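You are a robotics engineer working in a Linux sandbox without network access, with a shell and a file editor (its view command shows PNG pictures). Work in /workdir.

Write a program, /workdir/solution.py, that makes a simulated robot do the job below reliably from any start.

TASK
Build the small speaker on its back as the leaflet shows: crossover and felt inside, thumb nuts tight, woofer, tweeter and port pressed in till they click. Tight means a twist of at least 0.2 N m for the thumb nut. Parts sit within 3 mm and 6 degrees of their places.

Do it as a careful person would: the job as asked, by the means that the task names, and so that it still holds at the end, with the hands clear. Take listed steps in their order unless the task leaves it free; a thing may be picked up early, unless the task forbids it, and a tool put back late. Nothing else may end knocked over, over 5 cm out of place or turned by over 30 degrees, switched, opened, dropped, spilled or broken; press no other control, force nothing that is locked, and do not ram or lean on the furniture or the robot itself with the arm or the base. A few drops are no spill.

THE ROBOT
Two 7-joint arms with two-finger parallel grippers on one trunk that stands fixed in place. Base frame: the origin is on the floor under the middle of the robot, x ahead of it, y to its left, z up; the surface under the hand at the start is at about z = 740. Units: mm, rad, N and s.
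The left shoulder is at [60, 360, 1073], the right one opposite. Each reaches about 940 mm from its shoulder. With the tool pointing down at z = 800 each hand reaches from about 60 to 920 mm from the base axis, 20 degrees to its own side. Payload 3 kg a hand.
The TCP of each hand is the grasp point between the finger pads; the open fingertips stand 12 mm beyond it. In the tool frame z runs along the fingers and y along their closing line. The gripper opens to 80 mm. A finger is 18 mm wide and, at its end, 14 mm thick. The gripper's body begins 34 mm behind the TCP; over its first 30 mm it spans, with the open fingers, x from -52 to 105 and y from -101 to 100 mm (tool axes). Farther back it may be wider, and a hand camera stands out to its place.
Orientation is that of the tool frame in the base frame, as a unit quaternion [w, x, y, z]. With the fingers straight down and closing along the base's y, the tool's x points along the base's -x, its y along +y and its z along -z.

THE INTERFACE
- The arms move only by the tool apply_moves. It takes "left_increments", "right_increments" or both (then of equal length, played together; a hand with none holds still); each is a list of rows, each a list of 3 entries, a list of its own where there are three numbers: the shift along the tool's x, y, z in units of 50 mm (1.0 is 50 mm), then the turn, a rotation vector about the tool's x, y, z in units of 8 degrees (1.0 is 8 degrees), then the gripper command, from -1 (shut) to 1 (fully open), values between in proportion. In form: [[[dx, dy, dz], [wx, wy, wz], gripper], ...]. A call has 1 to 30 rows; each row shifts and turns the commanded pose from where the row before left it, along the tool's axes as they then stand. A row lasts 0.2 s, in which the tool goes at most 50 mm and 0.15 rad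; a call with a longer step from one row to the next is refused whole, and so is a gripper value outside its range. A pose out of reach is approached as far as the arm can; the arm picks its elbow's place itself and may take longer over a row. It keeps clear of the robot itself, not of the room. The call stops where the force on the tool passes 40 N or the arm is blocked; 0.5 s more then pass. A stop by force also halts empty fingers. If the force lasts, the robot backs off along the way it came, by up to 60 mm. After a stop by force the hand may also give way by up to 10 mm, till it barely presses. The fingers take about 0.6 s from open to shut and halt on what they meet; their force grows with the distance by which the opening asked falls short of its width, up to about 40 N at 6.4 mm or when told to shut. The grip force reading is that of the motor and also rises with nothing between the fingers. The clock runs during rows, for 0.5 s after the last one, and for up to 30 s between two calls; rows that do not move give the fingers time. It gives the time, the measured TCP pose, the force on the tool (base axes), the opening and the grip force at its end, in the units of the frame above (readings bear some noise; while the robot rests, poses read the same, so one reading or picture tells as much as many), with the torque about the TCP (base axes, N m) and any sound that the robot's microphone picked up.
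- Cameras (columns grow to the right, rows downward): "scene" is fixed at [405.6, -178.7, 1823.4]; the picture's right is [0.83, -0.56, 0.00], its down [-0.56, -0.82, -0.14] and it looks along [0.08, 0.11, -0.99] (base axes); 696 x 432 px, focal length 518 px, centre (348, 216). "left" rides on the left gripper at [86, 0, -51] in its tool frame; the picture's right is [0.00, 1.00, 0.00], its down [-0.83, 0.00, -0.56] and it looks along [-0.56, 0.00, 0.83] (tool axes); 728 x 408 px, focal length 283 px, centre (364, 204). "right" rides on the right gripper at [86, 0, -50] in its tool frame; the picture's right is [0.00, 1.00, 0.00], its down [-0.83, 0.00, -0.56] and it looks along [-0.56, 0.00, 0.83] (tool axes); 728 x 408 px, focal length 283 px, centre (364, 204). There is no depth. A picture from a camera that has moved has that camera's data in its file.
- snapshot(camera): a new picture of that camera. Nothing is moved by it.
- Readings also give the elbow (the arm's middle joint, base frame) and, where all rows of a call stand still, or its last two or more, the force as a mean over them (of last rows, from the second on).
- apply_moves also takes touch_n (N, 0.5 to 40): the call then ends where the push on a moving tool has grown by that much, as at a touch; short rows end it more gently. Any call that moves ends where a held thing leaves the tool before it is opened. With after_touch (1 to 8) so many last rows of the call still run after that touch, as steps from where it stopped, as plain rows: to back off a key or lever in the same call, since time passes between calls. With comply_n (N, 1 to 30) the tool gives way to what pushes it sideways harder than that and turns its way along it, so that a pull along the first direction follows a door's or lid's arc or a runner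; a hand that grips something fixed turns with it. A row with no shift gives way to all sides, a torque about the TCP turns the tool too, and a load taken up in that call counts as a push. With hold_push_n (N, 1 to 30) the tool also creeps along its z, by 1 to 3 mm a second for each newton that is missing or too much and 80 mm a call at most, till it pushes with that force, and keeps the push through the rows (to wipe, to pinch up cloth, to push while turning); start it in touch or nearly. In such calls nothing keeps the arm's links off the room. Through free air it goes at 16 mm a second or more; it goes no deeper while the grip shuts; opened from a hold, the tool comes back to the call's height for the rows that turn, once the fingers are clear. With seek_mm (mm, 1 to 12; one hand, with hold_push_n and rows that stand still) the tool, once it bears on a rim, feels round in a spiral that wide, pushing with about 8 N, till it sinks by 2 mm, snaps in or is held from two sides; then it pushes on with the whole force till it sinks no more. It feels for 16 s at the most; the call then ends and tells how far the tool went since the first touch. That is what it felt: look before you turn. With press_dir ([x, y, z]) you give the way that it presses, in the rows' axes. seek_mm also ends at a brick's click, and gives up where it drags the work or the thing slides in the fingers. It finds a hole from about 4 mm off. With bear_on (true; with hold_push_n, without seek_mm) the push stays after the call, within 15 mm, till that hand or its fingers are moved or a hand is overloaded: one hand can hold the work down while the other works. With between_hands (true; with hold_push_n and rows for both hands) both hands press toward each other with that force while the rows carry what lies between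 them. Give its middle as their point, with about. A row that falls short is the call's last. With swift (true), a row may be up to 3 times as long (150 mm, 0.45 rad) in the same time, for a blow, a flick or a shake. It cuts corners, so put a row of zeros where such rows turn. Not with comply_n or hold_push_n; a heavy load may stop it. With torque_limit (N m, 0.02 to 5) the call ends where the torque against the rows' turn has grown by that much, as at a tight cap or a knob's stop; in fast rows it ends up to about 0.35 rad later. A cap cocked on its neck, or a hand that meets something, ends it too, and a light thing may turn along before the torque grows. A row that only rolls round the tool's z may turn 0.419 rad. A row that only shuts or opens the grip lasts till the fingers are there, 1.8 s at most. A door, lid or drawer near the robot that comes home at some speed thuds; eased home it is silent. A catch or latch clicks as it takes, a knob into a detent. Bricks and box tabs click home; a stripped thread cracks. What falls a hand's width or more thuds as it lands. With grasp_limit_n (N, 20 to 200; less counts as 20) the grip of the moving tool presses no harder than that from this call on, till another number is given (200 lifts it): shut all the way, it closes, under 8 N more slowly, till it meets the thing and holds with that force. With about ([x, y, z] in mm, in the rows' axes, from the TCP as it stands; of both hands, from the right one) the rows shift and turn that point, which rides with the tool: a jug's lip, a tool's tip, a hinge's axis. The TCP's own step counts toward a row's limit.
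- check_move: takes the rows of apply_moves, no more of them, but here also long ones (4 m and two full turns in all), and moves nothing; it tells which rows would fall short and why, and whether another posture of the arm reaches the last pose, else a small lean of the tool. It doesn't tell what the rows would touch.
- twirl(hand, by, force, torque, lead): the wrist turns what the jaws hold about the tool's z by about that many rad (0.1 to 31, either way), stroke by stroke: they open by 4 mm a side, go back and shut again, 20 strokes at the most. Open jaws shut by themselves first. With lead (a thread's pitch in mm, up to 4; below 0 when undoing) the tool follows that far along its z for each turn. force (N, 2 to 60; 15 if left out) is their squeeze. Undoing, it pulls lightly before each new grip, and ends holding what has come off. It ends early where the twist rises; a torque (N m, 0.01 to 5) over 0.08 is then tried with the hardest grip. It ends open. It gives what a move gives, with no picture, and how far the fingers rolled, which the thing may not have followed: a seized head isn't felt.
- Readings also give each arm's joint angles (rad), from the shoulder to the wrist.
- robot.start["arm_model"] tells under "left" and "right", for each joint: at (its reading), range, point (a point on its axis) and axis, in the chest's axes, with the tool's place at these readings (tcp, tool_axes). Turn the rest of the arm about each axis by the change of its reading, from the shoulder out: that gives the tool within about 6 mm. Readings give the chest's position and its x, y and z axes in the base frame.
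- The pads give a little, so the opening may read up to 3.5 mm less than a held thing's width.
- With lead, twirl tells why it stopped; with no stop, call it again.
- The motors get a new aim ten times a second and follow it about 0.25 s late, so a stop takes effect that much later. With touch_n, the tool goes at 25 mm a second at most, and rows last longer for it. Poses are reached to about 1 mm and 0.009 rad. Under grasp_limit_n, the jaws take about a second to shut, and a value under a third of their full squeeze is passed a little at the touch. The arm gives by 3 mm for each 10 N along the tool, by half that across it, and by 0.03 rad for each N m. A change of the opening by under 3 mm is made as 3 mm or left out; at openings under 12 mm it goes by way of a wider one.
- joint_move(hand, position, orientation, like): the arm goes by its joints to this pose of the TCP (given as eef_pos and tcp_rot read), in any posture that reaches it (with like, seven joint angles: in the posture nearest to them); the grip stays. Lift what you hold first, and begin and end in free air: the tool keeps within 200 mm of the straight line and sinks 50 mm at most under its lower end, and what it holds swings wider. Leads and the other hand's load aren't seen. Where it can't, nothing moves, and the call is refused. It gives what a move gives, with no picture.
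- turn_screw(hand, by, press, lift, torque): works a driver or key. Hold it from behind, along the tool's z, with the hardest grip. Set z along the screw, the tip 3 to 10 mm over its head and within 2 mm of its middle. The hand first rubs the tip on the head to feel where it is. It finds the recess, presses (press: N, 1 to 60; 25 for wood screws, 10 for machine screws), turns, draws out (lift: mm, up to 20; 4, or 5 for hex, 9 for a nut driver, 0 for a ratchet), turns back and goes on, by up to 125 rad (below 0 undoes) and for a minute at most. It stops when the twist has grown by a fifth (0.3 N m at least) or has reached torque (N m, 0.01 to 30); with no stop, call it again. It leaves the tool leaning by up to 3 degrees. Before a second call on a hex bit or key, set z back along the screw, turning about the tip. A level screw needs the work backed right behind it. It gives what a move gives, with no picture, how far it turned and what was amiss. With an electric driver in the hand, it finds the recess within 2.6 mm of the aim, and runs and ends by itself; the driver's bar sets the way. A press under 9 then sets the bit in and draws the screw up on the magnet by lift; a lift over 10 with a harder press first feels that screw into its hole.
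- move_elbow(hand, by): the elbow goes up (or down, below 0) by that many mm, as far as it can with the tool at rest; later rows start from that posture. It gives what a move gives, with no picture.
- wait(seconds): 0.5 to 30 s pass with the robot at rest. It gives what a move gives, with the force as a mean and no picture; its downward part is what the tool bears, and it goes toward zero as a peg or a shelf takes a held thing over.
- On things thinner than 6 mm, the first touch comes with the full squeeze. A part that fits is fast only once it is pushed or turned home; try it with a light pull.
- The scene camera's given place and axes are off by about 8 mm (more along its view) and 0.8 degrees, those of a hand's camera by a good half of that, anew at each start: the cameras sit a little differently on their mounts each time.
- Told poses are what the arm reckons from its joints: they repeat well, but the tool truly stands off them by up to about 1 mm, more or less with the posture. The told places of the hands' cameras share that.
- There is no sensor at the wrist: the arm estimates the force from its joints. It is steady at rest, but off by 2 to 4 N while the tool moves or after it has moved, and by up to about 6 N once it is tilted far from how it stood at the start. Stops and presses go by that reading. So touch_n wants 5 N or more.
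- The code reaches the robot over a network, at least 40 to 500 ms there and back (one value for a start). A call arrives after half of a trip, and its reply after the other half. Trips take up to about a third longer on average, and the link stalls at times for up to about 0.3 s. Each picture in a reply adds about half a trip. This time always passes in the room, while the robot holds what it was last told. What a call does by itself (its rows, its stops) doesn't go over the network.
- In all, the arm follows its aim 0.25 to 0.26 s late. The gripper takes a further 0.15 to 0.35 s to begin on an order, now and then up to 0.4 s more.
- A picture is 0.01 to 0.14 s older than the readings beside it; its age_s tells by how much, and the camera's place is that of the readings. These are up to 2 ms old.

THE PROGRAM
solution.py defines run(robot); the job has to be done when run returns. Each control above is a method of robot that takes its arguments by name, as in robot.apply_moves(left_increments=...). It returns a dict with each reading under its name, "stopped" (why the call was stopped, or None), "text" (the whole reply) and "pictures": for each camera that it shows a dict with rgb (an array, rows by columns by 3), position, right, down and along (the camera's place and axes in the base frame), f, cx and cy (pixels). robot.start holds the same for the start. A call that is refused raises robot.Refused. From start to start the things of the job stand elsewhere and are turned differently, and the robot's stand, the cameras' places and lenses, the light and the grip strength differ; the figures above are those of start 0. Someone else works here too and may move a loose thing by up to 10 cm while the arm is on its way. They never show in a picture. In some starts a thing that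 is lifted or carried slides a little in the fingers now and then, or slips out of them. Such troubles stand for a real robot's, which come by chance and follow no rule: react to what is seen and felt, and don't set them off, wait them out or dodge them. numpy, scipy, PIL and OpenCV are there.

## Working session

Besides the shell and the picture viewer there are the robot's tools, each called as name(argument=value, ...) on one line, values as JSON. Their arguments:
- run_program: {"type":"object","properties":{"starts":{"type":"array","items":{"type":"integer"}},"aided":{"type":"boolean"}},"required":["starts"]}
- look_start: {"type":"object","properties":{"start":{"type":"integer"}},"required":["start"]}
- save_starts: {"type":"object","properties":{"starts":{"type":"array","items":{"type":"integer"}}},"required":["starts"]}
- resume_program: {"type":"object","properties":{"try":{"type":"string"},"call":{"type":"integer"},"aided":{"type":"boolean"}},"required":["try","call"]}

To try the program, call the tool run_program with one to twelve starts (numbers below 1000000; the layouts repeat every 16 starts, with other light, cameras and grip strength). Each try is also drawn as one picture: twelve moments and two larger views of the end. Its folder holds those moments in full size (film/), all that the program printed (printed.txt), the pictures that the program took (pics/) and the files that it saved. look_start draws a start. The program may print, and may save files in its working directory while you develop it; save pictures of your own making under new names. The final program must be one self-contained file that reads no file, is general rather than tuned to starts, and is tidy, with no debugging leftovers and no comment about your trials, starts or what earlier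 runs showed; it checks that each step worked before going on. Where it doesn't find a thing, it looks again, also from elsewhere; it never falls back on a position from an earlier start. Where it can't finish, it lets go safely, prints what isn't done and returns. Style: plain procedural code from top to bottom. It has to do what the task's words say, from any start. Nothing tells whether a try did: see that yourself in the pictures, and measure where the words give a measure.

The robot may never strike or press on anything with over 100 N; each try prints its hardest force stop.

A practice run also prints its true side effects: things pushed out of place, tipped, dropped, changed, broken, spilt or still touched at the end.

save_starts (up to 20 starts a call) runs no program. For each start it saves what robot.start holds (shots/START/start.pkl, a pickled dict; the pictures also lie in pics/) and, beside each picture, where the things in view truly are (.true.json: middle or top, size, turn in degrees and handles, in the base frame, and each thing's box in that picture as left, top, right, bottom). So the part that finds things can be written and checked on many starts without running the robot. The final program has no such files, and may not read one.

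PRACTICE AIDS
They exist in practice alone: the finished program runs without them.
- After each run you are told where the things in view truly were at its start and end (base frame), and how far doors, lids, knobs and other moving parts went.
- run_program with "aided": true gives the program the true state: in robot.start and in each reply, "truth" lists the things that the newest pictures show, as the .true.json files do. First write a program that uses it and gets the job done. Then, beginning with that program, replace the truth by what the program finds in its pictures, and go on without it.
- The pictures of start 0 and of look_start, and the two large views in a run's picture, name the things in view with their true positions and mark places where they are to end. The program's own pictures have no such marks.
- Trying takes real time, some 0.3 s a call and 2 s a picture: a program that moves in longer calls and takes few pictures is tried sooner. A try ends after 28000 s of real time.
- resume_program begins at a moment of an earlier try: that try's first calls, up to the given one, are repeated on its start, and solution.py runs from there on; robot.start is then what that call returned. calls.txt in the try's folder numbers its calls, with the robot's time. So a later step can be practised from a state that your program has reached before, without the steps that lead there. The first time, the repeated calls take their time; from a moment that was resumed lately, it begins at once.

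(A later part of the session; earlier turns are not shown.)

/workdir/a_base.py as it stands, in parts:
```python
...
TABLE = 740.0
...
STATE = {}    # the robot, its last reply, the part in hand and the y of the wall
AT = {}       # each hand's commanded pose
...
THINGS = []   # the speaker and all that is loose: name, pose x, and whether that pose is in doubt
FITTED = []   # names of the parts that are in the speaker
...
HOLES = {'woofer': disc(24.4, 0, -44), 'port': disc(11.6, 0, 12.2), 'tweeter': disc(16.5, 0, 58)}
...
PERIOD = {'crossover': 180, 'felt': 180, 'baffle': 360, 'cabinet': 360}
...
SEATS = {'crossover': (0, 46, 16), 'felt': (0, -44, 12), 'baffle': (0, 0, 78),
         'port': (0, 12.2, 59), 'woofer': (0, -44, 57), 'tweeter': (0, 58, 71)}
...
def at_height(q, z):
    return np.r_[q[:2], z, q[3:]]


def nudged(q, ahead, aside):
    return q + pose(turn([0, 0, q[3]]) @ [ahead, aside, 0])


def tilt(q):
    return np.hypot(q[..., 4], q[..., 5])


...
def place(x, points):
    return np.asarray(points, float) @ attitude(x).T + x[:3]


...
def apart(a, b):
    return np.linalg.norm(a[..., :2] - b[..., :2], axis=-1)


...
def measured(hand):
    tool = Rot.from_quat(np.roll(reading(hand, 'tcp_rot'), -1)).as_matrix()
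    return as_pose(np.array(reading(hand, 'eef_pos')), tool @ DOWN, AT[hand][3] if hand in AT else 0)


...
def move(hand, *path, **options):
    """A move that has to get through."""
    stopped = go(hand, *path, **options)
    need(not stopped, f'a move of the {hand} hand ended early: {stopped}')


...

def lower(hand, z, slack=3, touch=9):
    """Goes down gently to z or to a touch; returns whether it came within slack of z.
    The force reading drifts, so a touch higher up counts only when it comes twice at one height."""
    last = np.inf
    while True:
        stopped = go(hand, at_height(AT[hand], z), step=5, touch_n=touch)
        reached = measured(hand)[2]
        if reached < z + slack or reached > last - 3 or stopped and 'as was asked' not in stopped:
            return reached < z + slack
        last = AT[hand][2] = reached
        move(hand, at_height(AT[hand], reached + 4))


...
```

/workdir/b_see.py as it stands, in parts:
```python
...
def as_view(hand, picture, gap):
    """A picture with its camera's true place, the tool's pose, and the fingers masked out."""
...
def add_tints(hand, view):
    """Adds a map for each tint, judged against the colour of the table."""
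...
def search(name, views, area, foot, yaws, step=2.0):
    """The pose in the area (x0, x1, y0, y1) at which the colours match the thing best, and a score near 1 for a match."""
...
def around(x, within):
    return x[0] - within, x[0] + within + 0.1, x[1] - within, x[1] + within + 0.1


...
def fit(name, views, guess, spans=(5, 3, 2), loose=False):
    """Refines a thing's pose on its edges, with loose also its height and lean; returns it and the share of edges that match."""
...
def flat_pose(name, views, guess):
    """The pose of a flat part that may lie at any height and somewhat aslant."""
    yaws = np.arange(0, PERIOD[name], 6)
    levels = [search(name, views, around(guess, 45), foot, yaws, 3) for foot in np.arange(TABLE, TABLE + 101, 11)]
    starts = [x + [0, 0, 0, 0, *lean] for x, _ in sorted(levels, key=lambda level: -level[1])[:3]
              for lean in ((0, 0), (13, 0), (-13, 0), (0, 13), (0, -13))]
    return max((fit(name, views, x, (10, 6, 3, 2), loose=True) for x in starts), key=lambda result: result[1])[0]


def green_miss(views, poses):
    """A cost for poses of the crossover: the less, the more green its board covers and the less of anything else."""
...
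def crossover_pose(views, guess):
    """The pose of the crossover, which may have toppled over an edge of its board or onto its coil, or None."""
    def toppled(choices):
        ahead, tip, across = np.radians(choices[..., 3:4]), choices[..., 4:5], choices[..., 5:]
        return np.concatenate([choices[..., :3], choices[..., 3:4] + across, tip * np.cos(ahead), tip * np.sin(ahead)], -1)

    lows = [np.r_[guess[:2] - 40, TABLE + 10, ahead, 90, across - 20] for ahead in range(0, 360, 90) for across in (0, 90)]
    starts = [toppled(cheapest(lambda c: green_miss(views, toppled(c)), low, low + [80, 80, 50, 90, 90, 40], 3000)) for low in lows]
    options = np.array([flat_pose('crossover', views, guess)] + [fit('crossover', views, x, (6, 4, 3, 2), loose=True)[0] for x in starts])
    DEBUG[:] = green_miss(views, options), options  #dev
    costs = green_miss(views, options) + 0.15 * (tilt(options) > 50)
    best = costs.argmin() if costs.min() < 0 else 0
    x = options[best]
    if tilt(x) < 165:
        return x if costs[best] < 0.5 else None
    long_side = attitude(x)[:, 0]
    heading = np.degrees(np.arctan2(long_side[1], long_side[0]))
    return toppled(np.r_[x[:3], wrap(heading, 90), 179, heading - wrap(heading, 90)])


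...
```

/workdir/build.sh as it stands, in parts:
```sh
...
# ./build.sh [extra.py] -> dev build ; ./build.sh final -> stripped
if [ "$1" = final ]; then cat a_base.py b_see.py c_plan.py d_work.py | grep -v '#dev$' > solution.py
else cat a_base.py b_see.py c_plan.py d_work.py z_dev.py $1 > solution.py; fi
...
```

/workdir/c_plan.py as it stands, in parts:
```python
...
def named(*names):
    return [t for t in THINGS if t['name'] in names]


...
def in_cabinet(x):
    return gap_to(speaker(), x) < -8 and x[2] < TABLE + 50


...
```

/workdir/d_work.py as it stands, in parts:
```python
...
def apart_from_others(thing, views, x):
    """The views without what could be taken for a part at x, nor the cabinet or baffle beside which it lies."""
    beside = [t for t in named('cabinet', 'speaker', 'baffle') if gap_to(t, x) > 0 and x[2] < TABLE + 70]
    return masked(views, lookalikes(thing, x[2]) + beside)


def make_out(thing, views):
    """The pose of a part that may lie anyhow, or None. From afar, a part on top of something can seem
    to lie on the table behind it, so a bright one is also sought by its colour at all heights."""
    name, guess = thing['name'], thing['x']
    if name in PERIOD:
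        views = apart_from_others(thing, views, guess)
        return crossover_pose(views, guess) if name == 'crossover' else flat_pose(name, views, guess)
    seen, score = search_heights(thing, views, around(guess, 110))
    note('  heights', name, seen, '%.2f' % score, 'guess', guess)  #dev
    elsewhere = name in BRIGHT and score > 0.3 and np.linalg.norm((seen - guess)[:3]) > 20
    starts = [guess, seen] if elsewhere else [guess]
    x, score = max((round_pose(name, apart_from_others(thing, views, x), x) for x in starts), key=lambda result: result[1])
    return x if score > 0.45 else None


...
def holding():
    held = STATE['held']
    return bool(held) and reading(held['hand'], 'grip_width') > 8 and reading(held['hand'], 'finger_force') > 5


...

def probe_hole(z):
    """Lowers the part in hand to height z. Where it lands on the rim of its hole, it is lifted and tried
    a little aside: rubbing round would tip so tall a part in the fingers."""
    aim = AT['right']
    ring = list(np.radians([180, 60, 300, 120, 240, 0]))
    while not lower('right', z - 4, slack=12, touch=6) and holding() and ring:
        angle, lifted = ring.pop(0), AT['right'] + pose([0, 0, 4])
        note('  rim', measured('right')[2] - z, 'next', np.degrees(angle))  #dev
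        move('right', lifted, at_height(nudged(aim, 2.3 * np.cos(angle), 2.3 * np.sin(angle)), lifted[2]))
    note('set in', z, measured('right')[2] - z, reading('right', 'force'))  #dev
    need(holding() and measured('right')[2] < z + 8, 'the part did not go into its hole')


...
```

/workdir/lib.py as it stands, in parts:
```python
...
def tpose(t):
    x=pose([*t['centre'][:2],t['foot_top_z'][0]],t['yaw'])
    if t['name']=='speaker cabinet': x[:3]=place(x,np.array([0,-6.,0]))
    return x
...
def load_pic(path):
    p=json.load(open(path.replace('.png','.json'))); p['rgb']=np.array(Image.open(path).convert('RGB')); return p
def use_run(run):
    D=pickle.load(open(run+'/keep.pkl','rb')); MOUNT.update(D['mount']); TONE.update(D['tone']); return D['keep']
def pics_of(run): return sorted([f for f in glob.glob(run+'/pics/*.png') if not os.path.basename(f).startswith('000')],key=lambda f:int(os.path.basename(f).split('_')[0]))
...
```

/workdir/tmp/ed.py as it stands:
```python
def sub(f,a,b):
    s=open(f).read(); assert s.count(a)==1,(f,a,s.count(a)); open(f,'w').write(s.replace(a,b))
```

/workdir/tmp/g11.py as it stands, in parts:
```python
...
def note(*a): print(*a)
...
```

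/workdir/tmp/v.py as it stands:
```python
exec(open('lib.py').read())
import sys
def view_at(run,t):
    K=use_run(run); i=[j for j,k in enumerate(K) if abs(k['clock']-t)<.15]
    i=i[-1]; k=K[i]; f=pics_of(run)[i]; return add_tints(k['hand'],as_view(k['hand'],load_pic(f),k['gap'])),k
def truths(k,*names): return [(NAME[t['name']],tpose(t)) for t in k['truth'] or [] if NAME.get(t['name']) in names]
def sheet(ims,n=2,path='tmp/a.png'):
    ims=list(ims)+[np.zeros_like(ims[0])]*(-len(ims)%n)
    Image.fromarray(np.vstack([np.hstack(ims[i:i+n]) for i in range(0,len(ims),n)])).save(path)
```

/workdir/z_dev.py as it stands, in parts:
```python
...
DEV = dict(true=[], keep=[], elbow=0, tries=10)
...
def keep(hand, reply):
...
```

```bash
cd /workdir && grep -E "STEP|TROUBLE|SLID|MOVED|relocate|EXAMINE|picked|put down|EXTRA|fallen|AFRESH|REFUSED|ELBOW" runs/057_start371/log.txt | cut -c1-230 | head -120
```

```text
  39.3 relocate felt [566. -19. 740.  90.   0.   0.]  10.7 right [564.9 -19.  759.   -0.1   0.3   0.2] 18.0
  57.7 picked felt right [566.9 -18.2 759.    1.8   0.3   0.2] err [0.5 0.3 0.2 0.1 0.1 0.1] width 55.5 [-1.4, 0.6, -1.3]
  71.9 put down felt [489.1 -25.6 759.2  31.8   0.2   0.4] z 759.2 [-1.3, 1.2, -1.1]
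  75.4 relocate port [ 554. -122.  740.    0.    0.    0.]  11.2 right [ 554.  -122.   776.    23.6   -0.     0. ] 34.0
  88.6 picked port right [ 555.9 -121.   776.    23.6   -0.     0. ] err [-0.  -0.2 -0.3 -0.  -0.1 -0.1] width 29.6 [-0.4, 0.8, -1.2]
 100.4 put down port [ 460.  -145.   775.6   23.6   -0.     0. ] z 775.9 [-2.1, -0.3, -1.4]
 122.6    MOVED speaker cabinet [ 781. -143.  789.] -> [ 682. -144.  790.] yaw 74.0 73.0 tilt 0 hands [ 430.1  380.  1049.9] [ 598.2 -118.4  814.4]
 130.1 STEP crossover
 130.1 relocate crossover [863.   5. 740.  72.   0.   0.]  4.3 left [ 858.6    6.3  766.9 -196.8   41.1  -12.4] 12.3
 156.9 picked crossover left [ 861.9    5.2  766.9 -197.    41.1  -12.6] err [ 0.1  0.2  0.  -0.5 -0.2 -0.1] width 23.7 [-1.1, 2.1, 0.8]
 165.4    SLID crossover board [ 0.6  1.3  0.8 -3.1  1. ] tilt 1.0 at [ 594.    46.4  965.  -107.4   13.    41.3]
 176.8 put down crossover [ 593.7   45.6  766.9 -107.    12.6   41.1] z 768.7 [0.9, 4.2, 3.3]
 203.4 picked crossover right [595.5  51.8 770.   68.4  -0.   -0. ] err [-0.4 -0.2 -0.1  0.2  0.1 -0.1] width 23.7 [-1.9, 1.5, -1.4]
 210.1    SLID crossover board [-0.6  0.5  0.2  5.1  0. ] tilt 0.0 at [ 641.8 -132.5  899.1  -16.4   -0.    -0. ]
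 211.5 TROUBLE crossover the crossover slid in the fingers
 225.9 put down crossover [489.7 154.6 769.8  53.2  -0.   -0. ] z 769.8 [-1.9, 0.9, 1.6]
 282.7 EXAMINE crossover [489.  153.6 740.  148.5   0.    0. ] [-1.  -0.4  0.  -0.5] tilt 0
 282.7 STEP crossover
 306.1 picked crossover right [489.3 153.6 770.   58.5  -0.   -0. ] err [0.1 0.3 0.2 0.1 0.  0. ] width 23.7 [-2.9, 1.8, 0.4]
 314.2    MOVED crossover board [ 642. -133.  883.] -> [ 642. -133.  770.] yaw -106.0 -107.0 tilt 0 hands [ 430.3  380.  1050.1] [ 642.  -133.4  883.8]
 314.2    EXTRA right ['heard: thud', 'stopped in row 4 (right hand): the held thing left the tool; the commanded pose is now the measured one']
 314.2 TROUBLE crossover the crossover sits badly in the fingers
 381.1 fallen crossover [ 641. -133.  752.   72.    0.    0.] 0.21 [-1.  0. -4. -1.] tilt 0
 410.5 EXAMINE crossover [ 646.2 -131.7  761.9  432.9   89.4  -23.9] [-9.3  4.9 -8.7 -0.1] tilt 0
 410.5 relocate crossover [ 646.2 -131.7  761.9  432.9   89.4  -23.9] CRAMPED -9.4 left [ 645.4 -131.5  789.   -15.1   -0.     0.5] -4.2
 433.5 TROUBLE crossover the left hand did not get down: stopped in row 3 (left hand): the force on the tool changed by as much as was asked; the commanded pose now lies on the row's line, as far along as the tool got
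 493.9 fallen crossover [ 641. -133.  752.   72.    0.    0.] 0.22 [-1.  0. -4. -1.] tilt 0
 522.3 EXAMINE crossover [ 642.3 -133.   754.9   73.2   -0.3   -0.2] [ 0.4  0.1 -1.1  0.2] tilt 0
 522.3 STEP crossover
 522.3 STEP felt
 544.7 picked felt right [490.9 -24.5 768.   31.9  -0.   -0. ] err [-0.1  0.2 -0.5  0.2  0.1 -0.1] width 55.1 [-2.4, -0.4, -1.0]
 561.9    SLID felt block [ 1.  -0.1 23.9  0.1  0. ] tilt 0.0 at [ 727.7 -157.3  803.4  -16.1   -0.1    0. ]
 564.7    SLID felt block [  0.2  -0.2 -13.5   0.    0. ] tilt 0.0 at [ 727.9 -157.2  789.9  -16.1   -0.1    0. ]
 570.5 STEP baffle
 586.4 picked baffle right [ 793.4 -316.8  768.   -91.5   -0.    -0. ] err [ 0.7  0.2  0.1  0.2 -0.  -0.2] width 60.7 [-2.9, 0.8, -0.2]
 605.1 STEP thumb nut 1
 624.7 picked nut right [ 578.  -377.7  754.5    0.    -0.    -0. ] err [ 0.1  0.1 -0.4  0.  -0.1  0.1] width 24.1 [-1.9, -0.1, -1.6]
 787.0 STEP thumb nut 2
 806.8 picked nut right [519.1  70.8 754.5  45.   -0.   -0. ] err [-0.2  0.7 -0.3  0.   0.  -0.1] width 23.7 [-1.4, -0.2, -0.1]
 813.4    MOVED thumb nut [622. -77. 834.] -> [ 643. -316.  747.] yaw -32.0 44.0 tilt 0 hands [ 429.9  380.5 1050.4] [ 739.5 -228.   899.9]
 813.4    MOVED thumb nut [519.  71. 892.] -> [622. -77. 834.] yaw 9.0 -32.0 tilt 0 hands [ 429.9  380.5 1050.4] [ 739.5 -228.   899.9]
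 818.7    SLID thumb nut [-0.6 -0.7  0.4  2.1  1. ] tilt 1.0 at [ 740.8 -228.1  852.6  100.    -0.1    0.1]
 838.1    MOVED speaker cabinet [ 676. -149.  789.] -> [ 670. -157.  789.] yaw 68.0 70.0 tilt 0 hands [ 429.6  380.4 1050.5] [ 737.6 -232.8  847. ]
 838.1    MOVED crossover board [ 639. -135.  770.] -> [ 632. -143.  770.] yaw -113.0 -110.0 tilt 0 hands [ 429.6  380.4 1050.5] [ 737.6 -232.8  847. ]
 838.1    MOVED felt block [ 720. -167.  765.] -> [ 715. -174.  765.] yaw -112.0 -110.0 tilt 0 hands [ 429.6  380.4 1050.5] [ 737.6 -232.8  847. ]
 838.1    MOVED baffle board [ 680. -152.  822.] -> [ 675. -160.  822.] yaw 68.0 70.0 tilt 0 hands [ 429.6  380.4 1050.5] [ 737.6 -232.8  847. ]
 838.1    SLID thumb nut [ 0.3 -0.1 -0.6 11.  -1. ] tilt 0.0 at [ 737.6 -232.8  847.    96.     0.2   -0.1]
 838.1    MOVED thumb nut [622. -77. 834.] -> [614. -87. 834.] yaw -32.0 -30.0 tilt 0 hands [ 429.6  380.4 1050.5] [ 737.6 -232.8  847. ]
 958.2 STEP thumb nut 3
 979.4 picked nut right [ 642.6 -315.8  754.5   25.    -0.    -0. ] err [ 0.2 -0.3  0.2 -0.   0.3  0.1] width 22.6 [-2.1, 1.0, -0.2]
 986.4    SLID thumb nut [ 0.2  0.   2.9 -0.7  0. ] tilt 0.0 at [ 582.  -170.   898.6   99.7    0.2   -0.1]
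 986.4    MOVED thumb nut [ 642. -316.  891.] -> [621. -82. 834.] yaw 49.0 -33.0 tilt 0 hands [ 429.8  380.3 1050.4] [ 582.  -170.   898.6]
 988.4 TROUBLE thumb nut 3 the nut sits badly in the fingers
 996.4    MOVED thumb nut [ 582. -170.  889.] -> [ 610. -324.  747.] yaw 123.0 34.0 tilt 0 hands [ 429.9  380.2 1050.2] [ 608.8 -326.2  899.5]
 996.4    EXTRA right ['heard: thud', 'stopped in row 13 (right hand): the held thing left the tool; the commanded pose is now the measured one']
 996.4 TROUBLE thumb nut 3 the right hand did not get through: stopped in row 13 (right hand): the held thing left the tool; the commanded pose is now the measured one
1038.3 EXAMINE nut [ 609.1 -324.2  740.     0.     0.     0. ] [-0.9 -0.2  0.   0. ] tilt 0
1038.3 STEP thumb nut 3
1060.0    MOVED thumb nut [ 610. -324.  747.] -> [ 590. -226.  747.] yaw 34.0 33.0 tilt 0 hands [ 429.9  379.7 1050.4] [ 609.3 -324.2  785.1]
1064.9 picked nut right [ 609.1 -324.2  754.5    5.    -0.    -0. ] err [ 0.   0.2 -0.7 -0.2 -0.   0.2] width 0.0 [-2.0, 0.4, -0.1]
1064.9 TROUBLE thumb nut 3 the fingers missed the nut
1107.8 EXAMINE nut [ 589.6 -226.2  740.     0.     0.     0. ] [-0.4 -0.2  0.   0. ] tilt 0
1107.8 STEP thumb nut 3
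1134.3 picked nut right [735.5   8.  754.5   5.   -0.   -0. ] err [ 0.3 -0.2  0.6 -0.1 -0.   0.2] width 22.6 [-3.0, -0.6, -0.7]
1142.8    MOVED thumb nut [736.   8. 892.] -> [621. -82. 834.] yaw -153.0 -33.0 tilt 0 hands [ 429.9  380.  1050.2] [ 582.3 -169.8  899.7]
1271.1 STEP thumb nut 4
1274.9 relocate nut [ 589.6 -226.2  740.     0.     0.     0. ]  5.0 right [ 588.6 -228.6  757.5   66.8   10.2   24.7] 8.8
1293.4 picked nut right [ 588.8 -228.9  757.5   66.8   10.2   24.7] err [ 0.2  0.4  0.4 -0.1  0.2  0.1] width 23.7 [-2.3, -0.9, 0.1]
1296.0    SLID thumb nut [ 0.5  0.2  0.1 14.   1. ] tilt 1.0 at [ 588.4 -229.2  940.2   66.7   10.3   24.8]
1296.0    MOVED thumb nut [ 591. -226.  747.] -> [622. -84. 834.] yaw 33.0 -34.0 tilt 0 hands [ 430.2  379.9 1050.1] [ 588.4 -229.2  940.2]
1308.6 put down nut [ 608.4 -327.   758.    51.8   16.3   21.2] z 758.0 [-2.0, -1.5, -1.4]
1328.1 picked nut right [ 609.9 -325.   754.5    5.    -0.    -0. ] err [-0.1 -0.5  0.5  0.3  0.1 -0.1] width 22.6 [-0.8, 0.7, 0.1]
1337.3    SLID thumb nut [-0.1  0.5  3.2 -0.7  0. ] tilt 0.0 at [ 772.  -151.3  900.2  100.     0.1    0.1]
1337.3    MOVED thumb nut [ 610. -326.  892.] -> [622. -84. 834.] yaw 29.0 -34.0 tilt 0 hands [ 430.1  380.1 1050.1] [ 772.  -151.3  900.2]
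1339.3 TROUBLE thumb nut 4 the nut sits badly in the fingers
1358.2 put down nut [ 609.6 -325.1  755.1    5.    -0.    -0. ] z 758.1 [-1.6, -0.1, -0.7]
1399.3 EXAMINE nut [ 609.3 -325.5  740.     0.     0.     0. ] [-0.7 -0.5  0.  -0. ] tilt 0
1399.3 STEP thumb nut 4
1425.5 picked nut right [ 609.7 -325.3  754.5    5.    -0.    -0. ] err [-0.4 -0.3  0.1 -0.1 -0.5 -0. ] width 22.6 [-2.1, 0.1, -0.1]
1427.0    EXTRA right ['stopped in row 4 (right hand): the held thing left the tool; the commanded pose is now the measured one']
1427.0 TROUBLE thumb nut 4 a move of the right hand ended early: stopped in row 4 (right hand): the held thing left the tool; the commanded pose is now the measured one
1469.8 EXAMINE nut [ 609.4 -325.9  740.     0.     0.     0. ] [-0.6 -0.9  0.  -0. ] tilt 0
1469.8 STEP thumb nut 4
1496.9 picked nut right [ 609.9 -325.4  754.5    5.    -0.    -0. ] err [ 0.5 -0.5 -0.5  0.2 -0.1  0.2] width 22.6 [-2.0, -0.4, -0.4]
1506.3    SLID thumb nut [ 0.1  0.2  1.9 -0.7  0. ] tilt 0.0 at [ 772.  -150.5  900.9   99.8    0.1    0.1]
1506.3    MOVED thumb nut [ 609. -326.  893.] -> [622. -84. 834.] yaw 28.0 -34.0 tilt 0 hands [ 430.8  379.7 1050.3] [ 772.  -150.5  900.9]
1595.7    MOVED thumb nut [621. -82. 834.] -> [627. -81. 834.] yaw -34.0 -37.0 tilt 0 hands [ 430.8  379.6 1050.3] [ 773.6 -154.8  842.6]
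1602.5    MOVED felt block [ 716. -180.  765.] -> [ 714. -174.  765.] yaw -117.0 -114.0 tilt 0 hands [ 430.6  379.6 1050.4] [ 771.4 -154.1  842.2]
1602.5    MOVED thumb nut [ 730. -241.  834.] -> [ 731. -235.  834.] yaw 28.0 30.0 tilt 0 hands [ 430.6  379.6 1050.4] [ 771.4 -154.1  842.2]
1602.5    MOVED thumb nut [626. -81. 834.] -> [620. -79. 834.] yaw -37.0 -35.0 tilt 0 hands [ 430.6  379.6 1050.4] [ 771.4 -154.1  842.2]
1609.3    MOVED speaker cabinet [ 671. -154.  789.] -> [ 677. -156.  789.] yaw 65.0 62.0 tilt 0 hands [ 430.8  379.6 1050.3] [ 773.3 -154.5  842.1]
1609.3    MOVED crossover board [ 634. -138.  770.] -> [ 641. -137.  770.] yaw -115.0 -118.0 tilt 0 hands [ 430.8  379.6 1050.3] [ 773.3 -154.5  842.1]
1609.3    MOVED felt block [ 715. -174.  765.] -> [ 720. -179.  765.] yaw -114.0 -118.0 tilt 0 hands [ 430.8  379.6 1050.3] [ 773.3 -154.5  842.1]
1609.3    MOVED baffle board [ 675. -157.  822.] -> [ 681. -159.  822.] yaw 65.0 62.0 tilt 0 hands [ 430.8  379.6 1050.3] [ 773.3 -154.5  842.1]
1609.3    MOVED thumb nut [ 732. -234.  834.] -> [ 733. -240.  834.] yaw 31.0 27.0 tilt 0 hands [ 430.8  379.6 1050.3] [ 773.3 -154.5  842.1]
1609.3    MOVED thumb nut [ 581. -165.  834.] -> [ 587. -161.  834.] yaw -98.0 -102.0 tilt 0 hands [ 430.8  379.6 1050.3] [ 773.3 -154.5  842.1]
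1609.3    MOVED thumb nut [621. -79. 834.] -> [632. -78. 834.] yaw -34.0 -38.0 tilt 0 hands [ 430.8  379.6 1050.3] [ 773.3 -154.5  842.1]
1639.5 STEP port
1656.4 picked port right [ 460.7 -144.7  782.    30.    -0.    -0. ] err [ 0.3 -0.1 -0.2 -0.1 -0.  -0.4] width 29.2 [-1.3, 1.4, -0.2]
1673.4    EXTRA right ['heard: snap']
1676.2 STEP woofer
1692.8 picked woofer right [679.6  95.  784.   35.   -0.   -0. ] err [-0.2 -0.4 -0.6  0.3 -0.3 -0.1] width 57.0 [-0.8, -0.7, 0.4]
1710.8    EXTRA right ['heard: snap']
1714.2 STEP tweeter
1717.3 relocate tweeter [770. 102. 740.   0.   0.   0.]  10.5 left [770.  102.  764.   49.3   0.1  -0.1] 14.2
1737.7 picked tweeter left [772.8 103.  764.   49.3   0.1  -0.1] err [ 0.1 -0.1 -0.  -0.2 -0.2 -0.1] width 40.7 [1.5, 1.0, 1.8]
1751.7 put down tweeter [700.   35.  764.1 -25.7  -0.   -0.1] z 764.1 [1.3, -0.7, 1.9]
1774.6 picked tweeter right [699.5  35.9 770.   30.   -0.   -0. ] err [-0.2 -0.1 -0.7 -0.1  0.   0. ] width 40.7 [-2.7, 2.0, -0.7]
1788.7    EXTRA right ['heard: snap']
```

```bash
cd /workdir && for r in runs/057_*; do echo -n "${r: -3}: "; grep -E "STEP|set in|  seek|  rim" $r/log.txt | awk '/STEP/{s=$3} /set in/{printf "%s %.1f; ", substr(s,1,4), $5} /seek/{printf "SEEK; "} /rim/{printf "RIM %.1f; ", $3}'; echo; done; grep -c "EXAMINE crossover" runs/0[3-5]*/log.txt | grep -v ":0"
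```

```text
362: cros -0.4; baff 0.2; thum 6.4; SEEK; thum 5.7; SEEK; thum 5.8; SEEK; thum 5.3; SEEK; port 0.8; woof 0.6; twee 2.6; 
363: cros -0.2; baff -0.3; thum -0.4; thum -0.4; thum -0.1; thum -0.1; port 0.5; woof 0.7; twee 0.8; 
364: cros 0.0; baff -0.1; thum -0.1; thum 0.0; thum -0.2; thum -0.3; port 1.5; woof 1.1; twee 1.4; 
365: cros -0.2; baff -0.2; thum -0.3; thum 0.1; thum -0.4; thum 0.1; port 1.8; woof 1.3; twee 1.1; 
366: cros -0.2; baff 19.7; SEEK; thum -0.6; thum 5.4; SEEK; thum 6.4; SEEK; thum 5.6; SEEK; port 1.3; woof 1.0; twee 1.1; 
367: cros -0.1; baff 20.0; SEEK; thum 7.5; SEEK; thum -0.3; thum 0.0; thum 0.0; port 1.5; woof 1.5; twee 1.5; 
368: cros 0.1; baff -0.1; thum -0.2; thum -0.1; thum -0.3; thum 0.2; port 1.7; woof 1.0; twee 1.5; 
369: cros -0.2; baff 0.1; thum 5.4; SEEK; thum 5.9; SEEK; thum 6.1; SEEK; thum 5.7; SEEK; port 1.2; woof 1.1; twee 1.4; 
370: cros 0.2; baff 0.3; thum 6.1; SEEK; thum 5.3; SEEK; thum 5.5; SEEK; thum 5.7; SEEK; RIM 27.4; RIM 26.9; RIM 27.9; RIM 25.6; RIM 27.1; RIM 26.2; port 25.0; port 4.0; woof 0.8; twee 1.6; 
371: baff 0.0; thum 5.9; SEEK; thum 5.0; SEEK; thum 5.5; SEEK; thum 7.7; SEEK; port 1.5; woof 1.2; twee 1.0; 
runs/032_start53/log.txt:1
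runs/032_start63/log.txt:1
runs/032_start65/log.txt:2
runs/032_start71/log.txt:2
runs/034_start34/log.txt:2
runs/034_start38/log.txt:2
runs/034_start40/log.txt:3
runs/034_start42/log.txt:4
runs/034_start47/log.txt:3
runs/036_start112/log.txt:1
runs/036_start119/log.txt:1
runs/037_start114/log.txt:2
runs/037_start123/log.txt:1
runs/038_start127/log.txt:1
runs/038_start128/log.txt:1
runs/038_start129/log.txt:1
runs/038_start131/log.txt:6
runs/038_start133/log.txt:1
runs/040_start130/log.txt:9
runs/040_start138/log.txt:10
runs/040_start142/log.txt:6
runs/041_start144/log.txt:1
runs/041_start147/log.txt:3
runs/041_start150/log.txt:11
runs/041_start153/log.txt:11
runs/041_start156/log.txt:4
runs/041_start159/log.txt:6
runs/042_start131/log.txt:2
runs/043_start138/log.txt:6
runs/044_start130/log.txt:2
runs/045_start40/log.txt:10
runs/046_start47/log.txt:10
runs/047_start131/log.txt:2
runs/048_start40/log.txt:10
runs/057_start368/log.txt:1
runs/057_start371/log.txt:3
```

```bash
cd /workdir && cat > tmp/h3.py <<'E'
exec(open('tmp/v.py').read())
import re
def flat2(name, views, guess):
    yaws = np.arange(0, PERIOD[name], 6)
    levels = [search(name, views, around(guess, 45), foot, yaws, 3) for foot in np.arange(TABLE, TABLE + 101, 11)]
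    starts = [x + [0, 0, 0, 0, *lean] for x, _ in sorted(levels, key=lambda level: -level[1])[:3]
              for lean in ((0, 0), (13, 0), (-13, 0), (0, 13), (0, -13))]
    return max((fit(name, views, x, (10, 6, 3, 2), loose=True) for x in starts), key=lambda result: result[1])
runs=sorted(glob.glob('runs/0[3-5]*'))[int(sys.argv[1])::2]
for run in runs:
    if not os.path.exists(run+'/log.txt') or not os.path.exists(run+'/keep.pkl'): continue
    ts=[float(l[:6]) for l in open(run+'/log.txt') if 'EXAMINE crossover' in l]
    if not ts: continue
    K=use_run(run); F=pics_of(run)
    if len(F)<len(K): F=[None]*(len(K)-len(F))+F
    for t in ts[:4]:
        i=[j for j,k in enumerate(K) if abs(k['clock']-t)<.15]
        if not i or not K[i[-1]]['truth']: continue
        i=i[-1]
        T=[q for q in K[i]['truth'] if q['name']=='crossover board']
        if not T: continue
        try: views=[add_tints(K[j]['hand'],as_view(K[j]['hand'],load_pic(F[j]),K[j]['gap'])) for j in (i-2,i-1,i)]
        except Exception as e: print(run,e); continue
        THINGS[:]=K[i]['things']; FITTED[:]=K[i]['fitted']
        th=named('crossover')[0]; g=th['x']
        views=apart_from_others(th,views,g)
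        x,m=flat2('crossover',views,g)
        print(run[5:],t,'true tilt',T[0]['tilt'],'z',T[0]['foot_top_z'][0],'incab',in_cabinet(tpose(T[0])),'flat match %.2f'%m,'tilt %.0f'%tilt(x),'err %.1f'%apart(place(x,(0,0,14)),np.array(T[0]['centre'])),'green %.2f'%green_miss(views,x[None])[0],flush=True)
E
(timeout 280 python tmp/h3.py 0 > tmp/h3a.txt 2>&1 &  timeout 280 python tmp/h3.py 1 > tmp/h3b.txt 2>&1; wait); cat tmp/h3a.txt tmp/h3b.txt | sort -k5,5n
```

```text
032_start53 129.2 true tilt 0 z 740.0 incab False flat match 0.95 tilt 0 err 2.0 green -0.45
032_start63 143.6 true tilt 0 z 740.0 incab False flat match 0.93 tilt 1 err 0.9 green -0.38
032_start65 135.8 true tilt 0 z 740.0 incab False flat match 0.92 tilt 1 err 1.3 green -0.34
032_start65 237.9 true tilt 0 z 740.0 incab False flat match 0.87 tilt 1 err 1.6 green -0.35
032_start71 123.3 true tilt 0 z 740.0 incab False flat match 0.95 tilt 0 err 0.5 green -0.41
032_start71 230.7 true tilt 0 z 740.0 incab False flat match 0.88 tilt 0 err 0.8 green -0.32
034_start34 103.0 true tilt 0 z 740.0 incab False flat match 0.93 tilt 1 err 1.1 green -0.42
034_start34 174.2 true tilt 0 z 740.0 incab False flat match 0.95 tilt 1 err 0.8 green -0.39
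034_start38 272.6 true tilt 0 z 740.0 incab False flat match 0.91 tilt 0 err 1.4 green -0.29
034_start42 155.8 true tilt 0 z 752.0 incab True flat match 0.78 tilt 1 err 0.6 green -0.61
034_start42 271.9 true tilt 0 z 752.0 incab True flat match 0.70 tilt 0 err 0.5 green -0.69
034_start42 428.3 true tilt 0 z 740.0 incab False flat match 0.90 tilt 0 err 0.7 green -0.59
036_start112 160.6 true tilt 0 z 740.0 incab False flat match 0.96 tilt 0 err 0.5 green -0.83
036_start119 128.6 true tilt 0 z 740.0 incab False flat match 0.92 tilt 0 err 0.7 green -0.64
037_start114 112.0 true tilt 0 z 740.0 incab False flat match 0.93 tilt 0 err 0.9 green -0.69
037_start114 183.6 true tilt 0 z 740.0 incab False flat match 0.97 tilt 0 err 0.6 green -0.52
037_start123 151.4 true tilt 0 z 740.0 incab False flat match 0.90 tilt 1 err 0.4 green -0.70
038_start127 202.4 true tilt 0 z 740.0 incab False flat match 0.98 tilt 0 err 0.3 green -0.81
038_start128 138.0 true tilt 0 z 740.0 incab False flat match 0.93 tilt 1 err 0.6 green -0.81
038_start129 112.8 true tilt 0 z 740.0 incab False flat match 0.90 tilt 1 err 1.2 green -0.76
038_start131 255.2 true tilt 0 z 740.0 incab False flat match 0.95 tilt 0 err 1.2 green -0.53
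038_start133 128.4 true tilt 0 z 740.0 incab False flat match 0.96 tilt 0 err 0.3 green -0.63
040_start142 194.3 true tilt 0 z 740.0 incab False flat match 0.94 tilt 1 err 0.9 green -0.85
040_start142 285.4 true tilt 0 z 740.0 incab False flat match 0.93 tilt 1 err 0.3 green -0.70
040_start142 395.5 true tilt 0 z 740.0 incab False flat match 0.94 tilt 1 err 0.6 green -0.62
040_start142 528.1 true tilt 0 z 740.0 incab False flat match 0.95 tilt 1 err 0.2 green -0.87
041_start144 117.4 true tilt 0 z 740.0 incab False flat match 0.94 tilt 0 err 0.8 green -0.78
041_start147 349.5 true tilt 0 z 0.0 incab False flat match 0.14 tilt 18 err 433.3 green 3.07
041_start147 477.4 true tilt 0 z 0.0 incab False flat match 0.16 tilt 20 err 484.6 green 1.18
041_start147 616.3 true tilt 0 z 0.0 incab False flat match 0.33 tilt 4 err 508.2 green 1.14
041_start150 205.6 true tilt 0 z 740.0 incab False flat match 0.92 tilt 0 err 1.1 green -0.45
041_start150 347.0 true tilt 0 z 0.0 incab False flat match 0.25 tilt 18 err 523.6 green 1.15
041_start150 455.2 true tilt 0 z 0.0 incab False flat match 0.32 tilt 14 err 560.4 green 1.05
041_start150 567.2 true tilt 0 z 0.0 incab False flat match 0.55 tilt 16 err 592.9 green 0.86
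041_start153 181.9 true tilt 0 z 740.0 incab False flat match 0.91 tilt 0 err 1.2 green -0.78
041_start153 407.5 true tilt 0 z 740.0 incab False flat match 0.25 tilt 24 err 227.0 green 0.99
041_start153 519.6 true tilt 0 z 740.0 incab False flat match 0.36 tilt 2 err 275.8 green 0.87
041_start153 631.6 true tilt 0 z 740.0 incab False flat match 0.29 tilt 25 err 330.0 green 0.81
041_start156 148.5 true tilt 0 z 740.0 incab False flat match 0.87 tilt 1 err 0.5 green -0.06
041_start156 251.3 true tilt 0 z 740.0 incab False flat match 0.94 tilt 1 err 0.9 green -0.21
041_start156 362.5 true tilt 0 z 740.0 incab False flat match 0.90 tilt 0 err 0.7 green -0.12
041_start156 517.8 true tilt 0 z 756.0 incab True flat match 0.75 tilt 0 err 0.4 green -0.82
042_start131 594.7 true tilt 0 z 740.0 incab False flat match 0.86 tilt 0 err 1.3 green -0.75
044_start130 327.2 true tilt 0 z 740.0 incab False flat match 0.96 tilt 0 err 1.4 green -0.66
047_start131 557.3 true tilt 0 z 740.0 incab False flat match 0.97 tilt 0 err 1.0 green -0.73
057_start368 177.3 true tilt 0 z 740.0 incab False flat match 0.94 tilt 1 err 1.0 green -0.80
057_start371 282.7 true tilt 0 z 740.0 incab False flat match 0.95 tilt 1 err 0.7 green -0.79
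057_start371 410.5 true tilt 0 z 756.0 incab True flat match 0.58 tilt 1 err 0.4 green 0.05
057_start371 522.3 true tilt 0 z 756.0 incab True flat match 0.69 tilt 0 err 0.4 green 0.03
034_start42 385.4 true tilt 18 z 752.0 incab True flat match 0.83 tilt 18 err 0.4 green -0.10
034_start38 227.9 true tilt 20 z 752.0 incab True flat match 0.86 tilt 19 err 1.4 green -0.53
034_start47 167.8 true tilt 95 z 750.0 incab True flat match 0.39 tilt 3 err 8.6 green -0.26
046_start47 199.2 true tilt 95 z 750.0 incab True flat match 0.33 tilt 9 err 0.4 green 0.25
034_start47 270.4 true tilt 111 z 743.0 incab True flat match 0.39 tilt 9 err 3.5 green -0.65
034_start47 377.9 true tilt 111 z 743.0 incab True flat match 0.38 tilt 4 err 5.6 green -0.53
038_start131 413.1 true tilt 111 z 731.0 incab False flat match 0.41 tilt 3 err 0.6 green 0.07
038_start131 523.5 true tilt 111 z 731.0 incab False flat match 0.38 tilt 19 err 7.7 green 0.38
038_start131 608.4 true tilt 111 z 731.0 incab False flat match 0.41 tilt 1 err 0.1 green -0.09
040_start130 130.9 true tilt 111 z 731.0 incab False flat match 0.45 tilt 5 err 27.7 green 0.06
040_start130 243.9 true tilt 111 z 731.0 incab False flat match 0.44 tilt 28 err 5.6 green 0.53
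040_start130 329.2 true tilt 111 z 731.0 incab False flat match 0.44 tilt 9 err 4.3 green -0.18
040_start130 419.9 true tilt 111 z 731.0 incab False flat match 0.31 tilt 23 err 5.4 green 0.78
042_start131 490.2 true tilt 111 z 731.0 incab False flat match 0.44 tilt 25 err 3.8 green 0.45
043_start138 282.9 true tilt 111 z 731.0 incab False flat match 0.43 tilt 9 err 3.5 green -0.22
043_start138 340.3 true tilt 111 z 731.0 incab False flat match 0.41 tilt 3 err 3.1 green -0.44
043_start138 413.6 true tilt 111 z 731.0 incab False flat match 0.41 tilt 4 err 4.1 green -0.30
043_start138 469.0 true tilt 111 z 731.0 incab False flat match 0.41 tilt 3 err 3.2 green -0.49
044_start130 246.0 true tilt 111 z 731.0 incab False flat match 0.40 tilt 5 err 1.3 green 0.08
046_start47 337.1 true tilt 111 z 743.0 incab True flat match 0.35 tilt 1 err 2.0 green -0.56
046_start47 473.1 true tilt 111 z 743.0 incab True flat match 0.35 tilt 3 err 5.2 green -0.67
046_start47 611.6 true tilt 111 z 743.0 incab True flat match 0.38 tilt 14 err 4.4 green -0.39
047_start131 489.3 true tilt 111 z 731.0 incab False flat match 0.45 tilt 25 err 4.4 green 0.47
041_start159 230.0 true tilt 131 z -17.0 incab False flat match 0.25 tilt 11 err 433.5 green 1.92
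041_start159 352.8 true tilt 131 z -17.0 incab False flat match 0.28 tilt 22 err 467.6 green 1.04
041_start159 476.4 true tilt 131 z -17.0 incab False flat match 0.25 tilt 9 err 517.1 green 1.04
041_start159 607.9 true tilt 131 z -17.0 incab False flat match 0.23 tilt 16 err 570.2 green 0.78
034_start40 150.5 true tilt 138 z 733.0 incab True flat match 0.72 tilt 42 err 17.0 green -1.45
034_start40 258.6 true tilt 138 z 733.0 incab True flat match 0.72 tilt 42 err 16.9 green -1.44
034_start40 359.2 true tilt 138 z 733.0 incab True flat match 0.72 tilt 42 err 17.1 green -1.45
045_start40 187.4 true tilt 138 z 733.0 incab True flat match 0.73 tilt 42 err 17.1 green -1.41
045_start40 332.9 true tilt 138 z 733.0 incab True flat match 0.71 tilt 42 err 17.1 green -1.32
045_start40 470.8 true tilt 138 z 733.0 incab True flat match 0.72 tilt 42 err 16.8 green -1.40
045_start40 609.5 true tilt 138 z 733.0 incab True flat match 0.69 tilt 42 err 16.7 green -1.42
048_start40 187.8 true tilt 138 z 733.0 incab True flat match 0.71 tilt 42 err 17.0 green -1.41
048_start40 315.7 true tilt 138 z 733.0 incab True flat match 0.68 tilt 42 err 16.9 green -1.35
048_start40 433.0 true tilt 138 z 733.0 incab True flat match 0.71 tilt 42 err 17.1 green -1.44
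048_start40 550.5 true tilt 138 z 733.0 incab True flat match 0.72 tilt 42 err 17.2 green -1.43
040_start138 134.7 true tilt 178 z 739.0 incab False flat match 0.80 tilt 1 err 0.6 green -1.06
040_start138 227.8 true tilt 180 z 740.0 incab False flat match 0.64 tilt 0 err 0.5 green -1.39
040_start138 356.4 true tilt 180 z 740.0 incab False flat match 0.64 tilt 3 err 4.5 green -1.32
040_start138 430.0 true tilt 180 z 740.0 incab False flat match 0.53 tilt 7 err 17.0 green -0.77
```

```bash
cd /workdir && for f in a_base b_see c_plan d_work; do cp $f.py tmp/${f}_057.py; done && python - <<'E'
exec(open('tmp/ed.py').read())
sub('a_base.py',"def lower(hand, z, slack=3, touch=9):","def lower(hand, z, slack=3, touch=9, step=5):")
sub('a_base.py',"at_height(AT[hand], z), step=5, touch_n=touch)","at_height(AT[hand], z), step=step, touch_n=touch)")
sub('d_work.py','''def probe_hole(z):
    """Lowers the part in hand to height z. Where it lands on the rim of its hole, it is lifted and tried
    a little aside: rubbing round would tip so tall a part in the fingers."""''','''def probe_hole(z, depth):
    """Lowers the part in hand slowly into its hole, where it reaches that depth with the hand at height z.
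    If it lands on the rim, it is lifted and tried a little aside: rubbing round would tip so tall a part in the fingers."""''')
sub('d_work.py',"lower('right', z - 4, slack=12, touch=6) and holding() and ring:","lower('right', z - 4, slack=depth - 3, touch=6, step=2) and holding() and ring:")
sub('d_work.py',"measured('right')[2] < z + 8, 'the part did not go into its hole')","measured('right')[2] < z + depth - 7, 'the part did not go into its hole')")
sub('d_work.py',"    probe_hole(z)\n","    probe_hole(z, 87 - SEATS[name][2])\n")
sub('d_work.py',"else flat_pose(name, views, guess)","else flat_pose(name, views, guess)[0]")
sub('b_see.py','''    """The pose of a flat part that may lie at any height and somewhat aslant."""''','''    """The pose of a flat part that may lie at any height and somewhat aslant, and the share of edges that match."""''')
sub('b_see.py',"loose=True) for x in starts), key=lambda result: result[1])[0]\n\n\ndef green_miss","loose=True) for x in starts), key=lambda result: result[1])\n\n\ndef green_miss")
sub('b_see.py',"""    options = np.array([flat_pose('crossover', views, guess)] + [fit('crossover', views, x, (6, 4, 3, 2), loose=True)[0] for x in starts])
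""","""    flat, match = flat_pose('crossover', views, guess)
    options = np.array([flat] + [fit('crossover', views, x, (6, 4, 3, 2), loose=True)[0] for x in starts if match < 0.52 or tilt(x) > 125])
""")
E
grep -n "flat_pose" a_base.py b_see.py c_plan.py d_work.py
cat > e13.py <<'E'

plain_bring = bring
def dice(): return DEV.setdefault('dice', np.random.default_rng(int(abs(THINGS[4]['x'][0] * 10))))

def bring(name, seat):
    z = plain_bring(name, seat)
    if name in HOLES and (STATE['try'] < 3):
        a, r = dice().uniform(0, 6.28), dice().uniform(2.0, 3.0)
        if name != 'woofer' and STATE['try'] == 1: a = np.pi + dice().uniform(-1, 1)
        note('SABOTAGE', name, r * np.cos(a), r * np.sin(a))
        move('right', nudged(AT['right'], r * np.cos(a), r * np.sin(a)))
    return z

def dev_steps(steps):
    return [steps[2]] + steps[7:]
DEV['tries'] = 5
E
./build.sh e13.py
cat > tmp/h4.py <<'E'
exec(open('tmp/v.py').read())
for run,t in (('057_start371',410.5),('057_start371',522.3),('040_start138',134.7),('040_start138',227.8),('043_start138',282.9),('047_start131',489.3),('034_start42',385.4),('057_start368',177.3)):
    run='runs/'+run; K=use_run(run); F=pics_of(run)
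    if len(F)<len(K): F=[None]*(len(K)-len(F))+F
    i=[j for j,k in enumerate(K) if abs(k['clock']-t)<.15][-1]
    T=[q for q in K[i]['truth'] if q['name']=='crossover board']
    views=[add_tints(K[j]['hand'],as_view(K[j]['hand'],load_pic(F[j]),K[j]['gap'])) for j in (i-2,i-1,i)]
    THINGS[:]=K[i]['things']; FITTED[:]=K[i]['fitted']
    x=make_out(named('crossover')[0],views)
    print(run,t,'true tilt',T[0]['tilt'],'found',x,tilt(x).round())
E
python tmp/h4.py
```

```text
b_see.py:266:def flat_pose(name, views, guess):
b_see.py:297:    flat, match = flat_pose('crossover', views, guess)
d_work.py:128:        return crossover_pose(views, guess) if name == 'crossover' else flat_pose(name, views, guess)[0]
1729 solution.py
runs/057_start371 410.5 true tilt 0 found [ 642.23 -133.15  755.06   72.97   -0.63    0.17] 1.0
runs/057_start371 522.3 true tilt 0 found [ 642.34 -132.95  754.94   73.2    -0.26   -0.21] 0.0
runs/040_start138 134.7 true tilt 178 found [635.21 197.1  769.91 126.02 144.78 105.26] 179.0
runs/040_start138 227.8 true tilt 180 found [638.86 187.46 768.33 119.39 155.96  87.86] 179.0
runs/043_start138 282.9 true tilt 111 found [615.63 159.06 762.48 331.55 -51.84 -99.48] 112.0
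runs/047_start131 489.3 true tilt 111 found [ 467.97 -234.88  760.25  219.49  -71.6    89.18] 114.0
runs/034_start42 385.4 true tilt 18 found [ 643.64 -104.28  759.54   84.01   17.82   -2.07] 18.0
runs/057_start368 177.3 true tilt 0 found [595.34  95.7  738.01 120.66  -0.29  -0.55] 1.0
```

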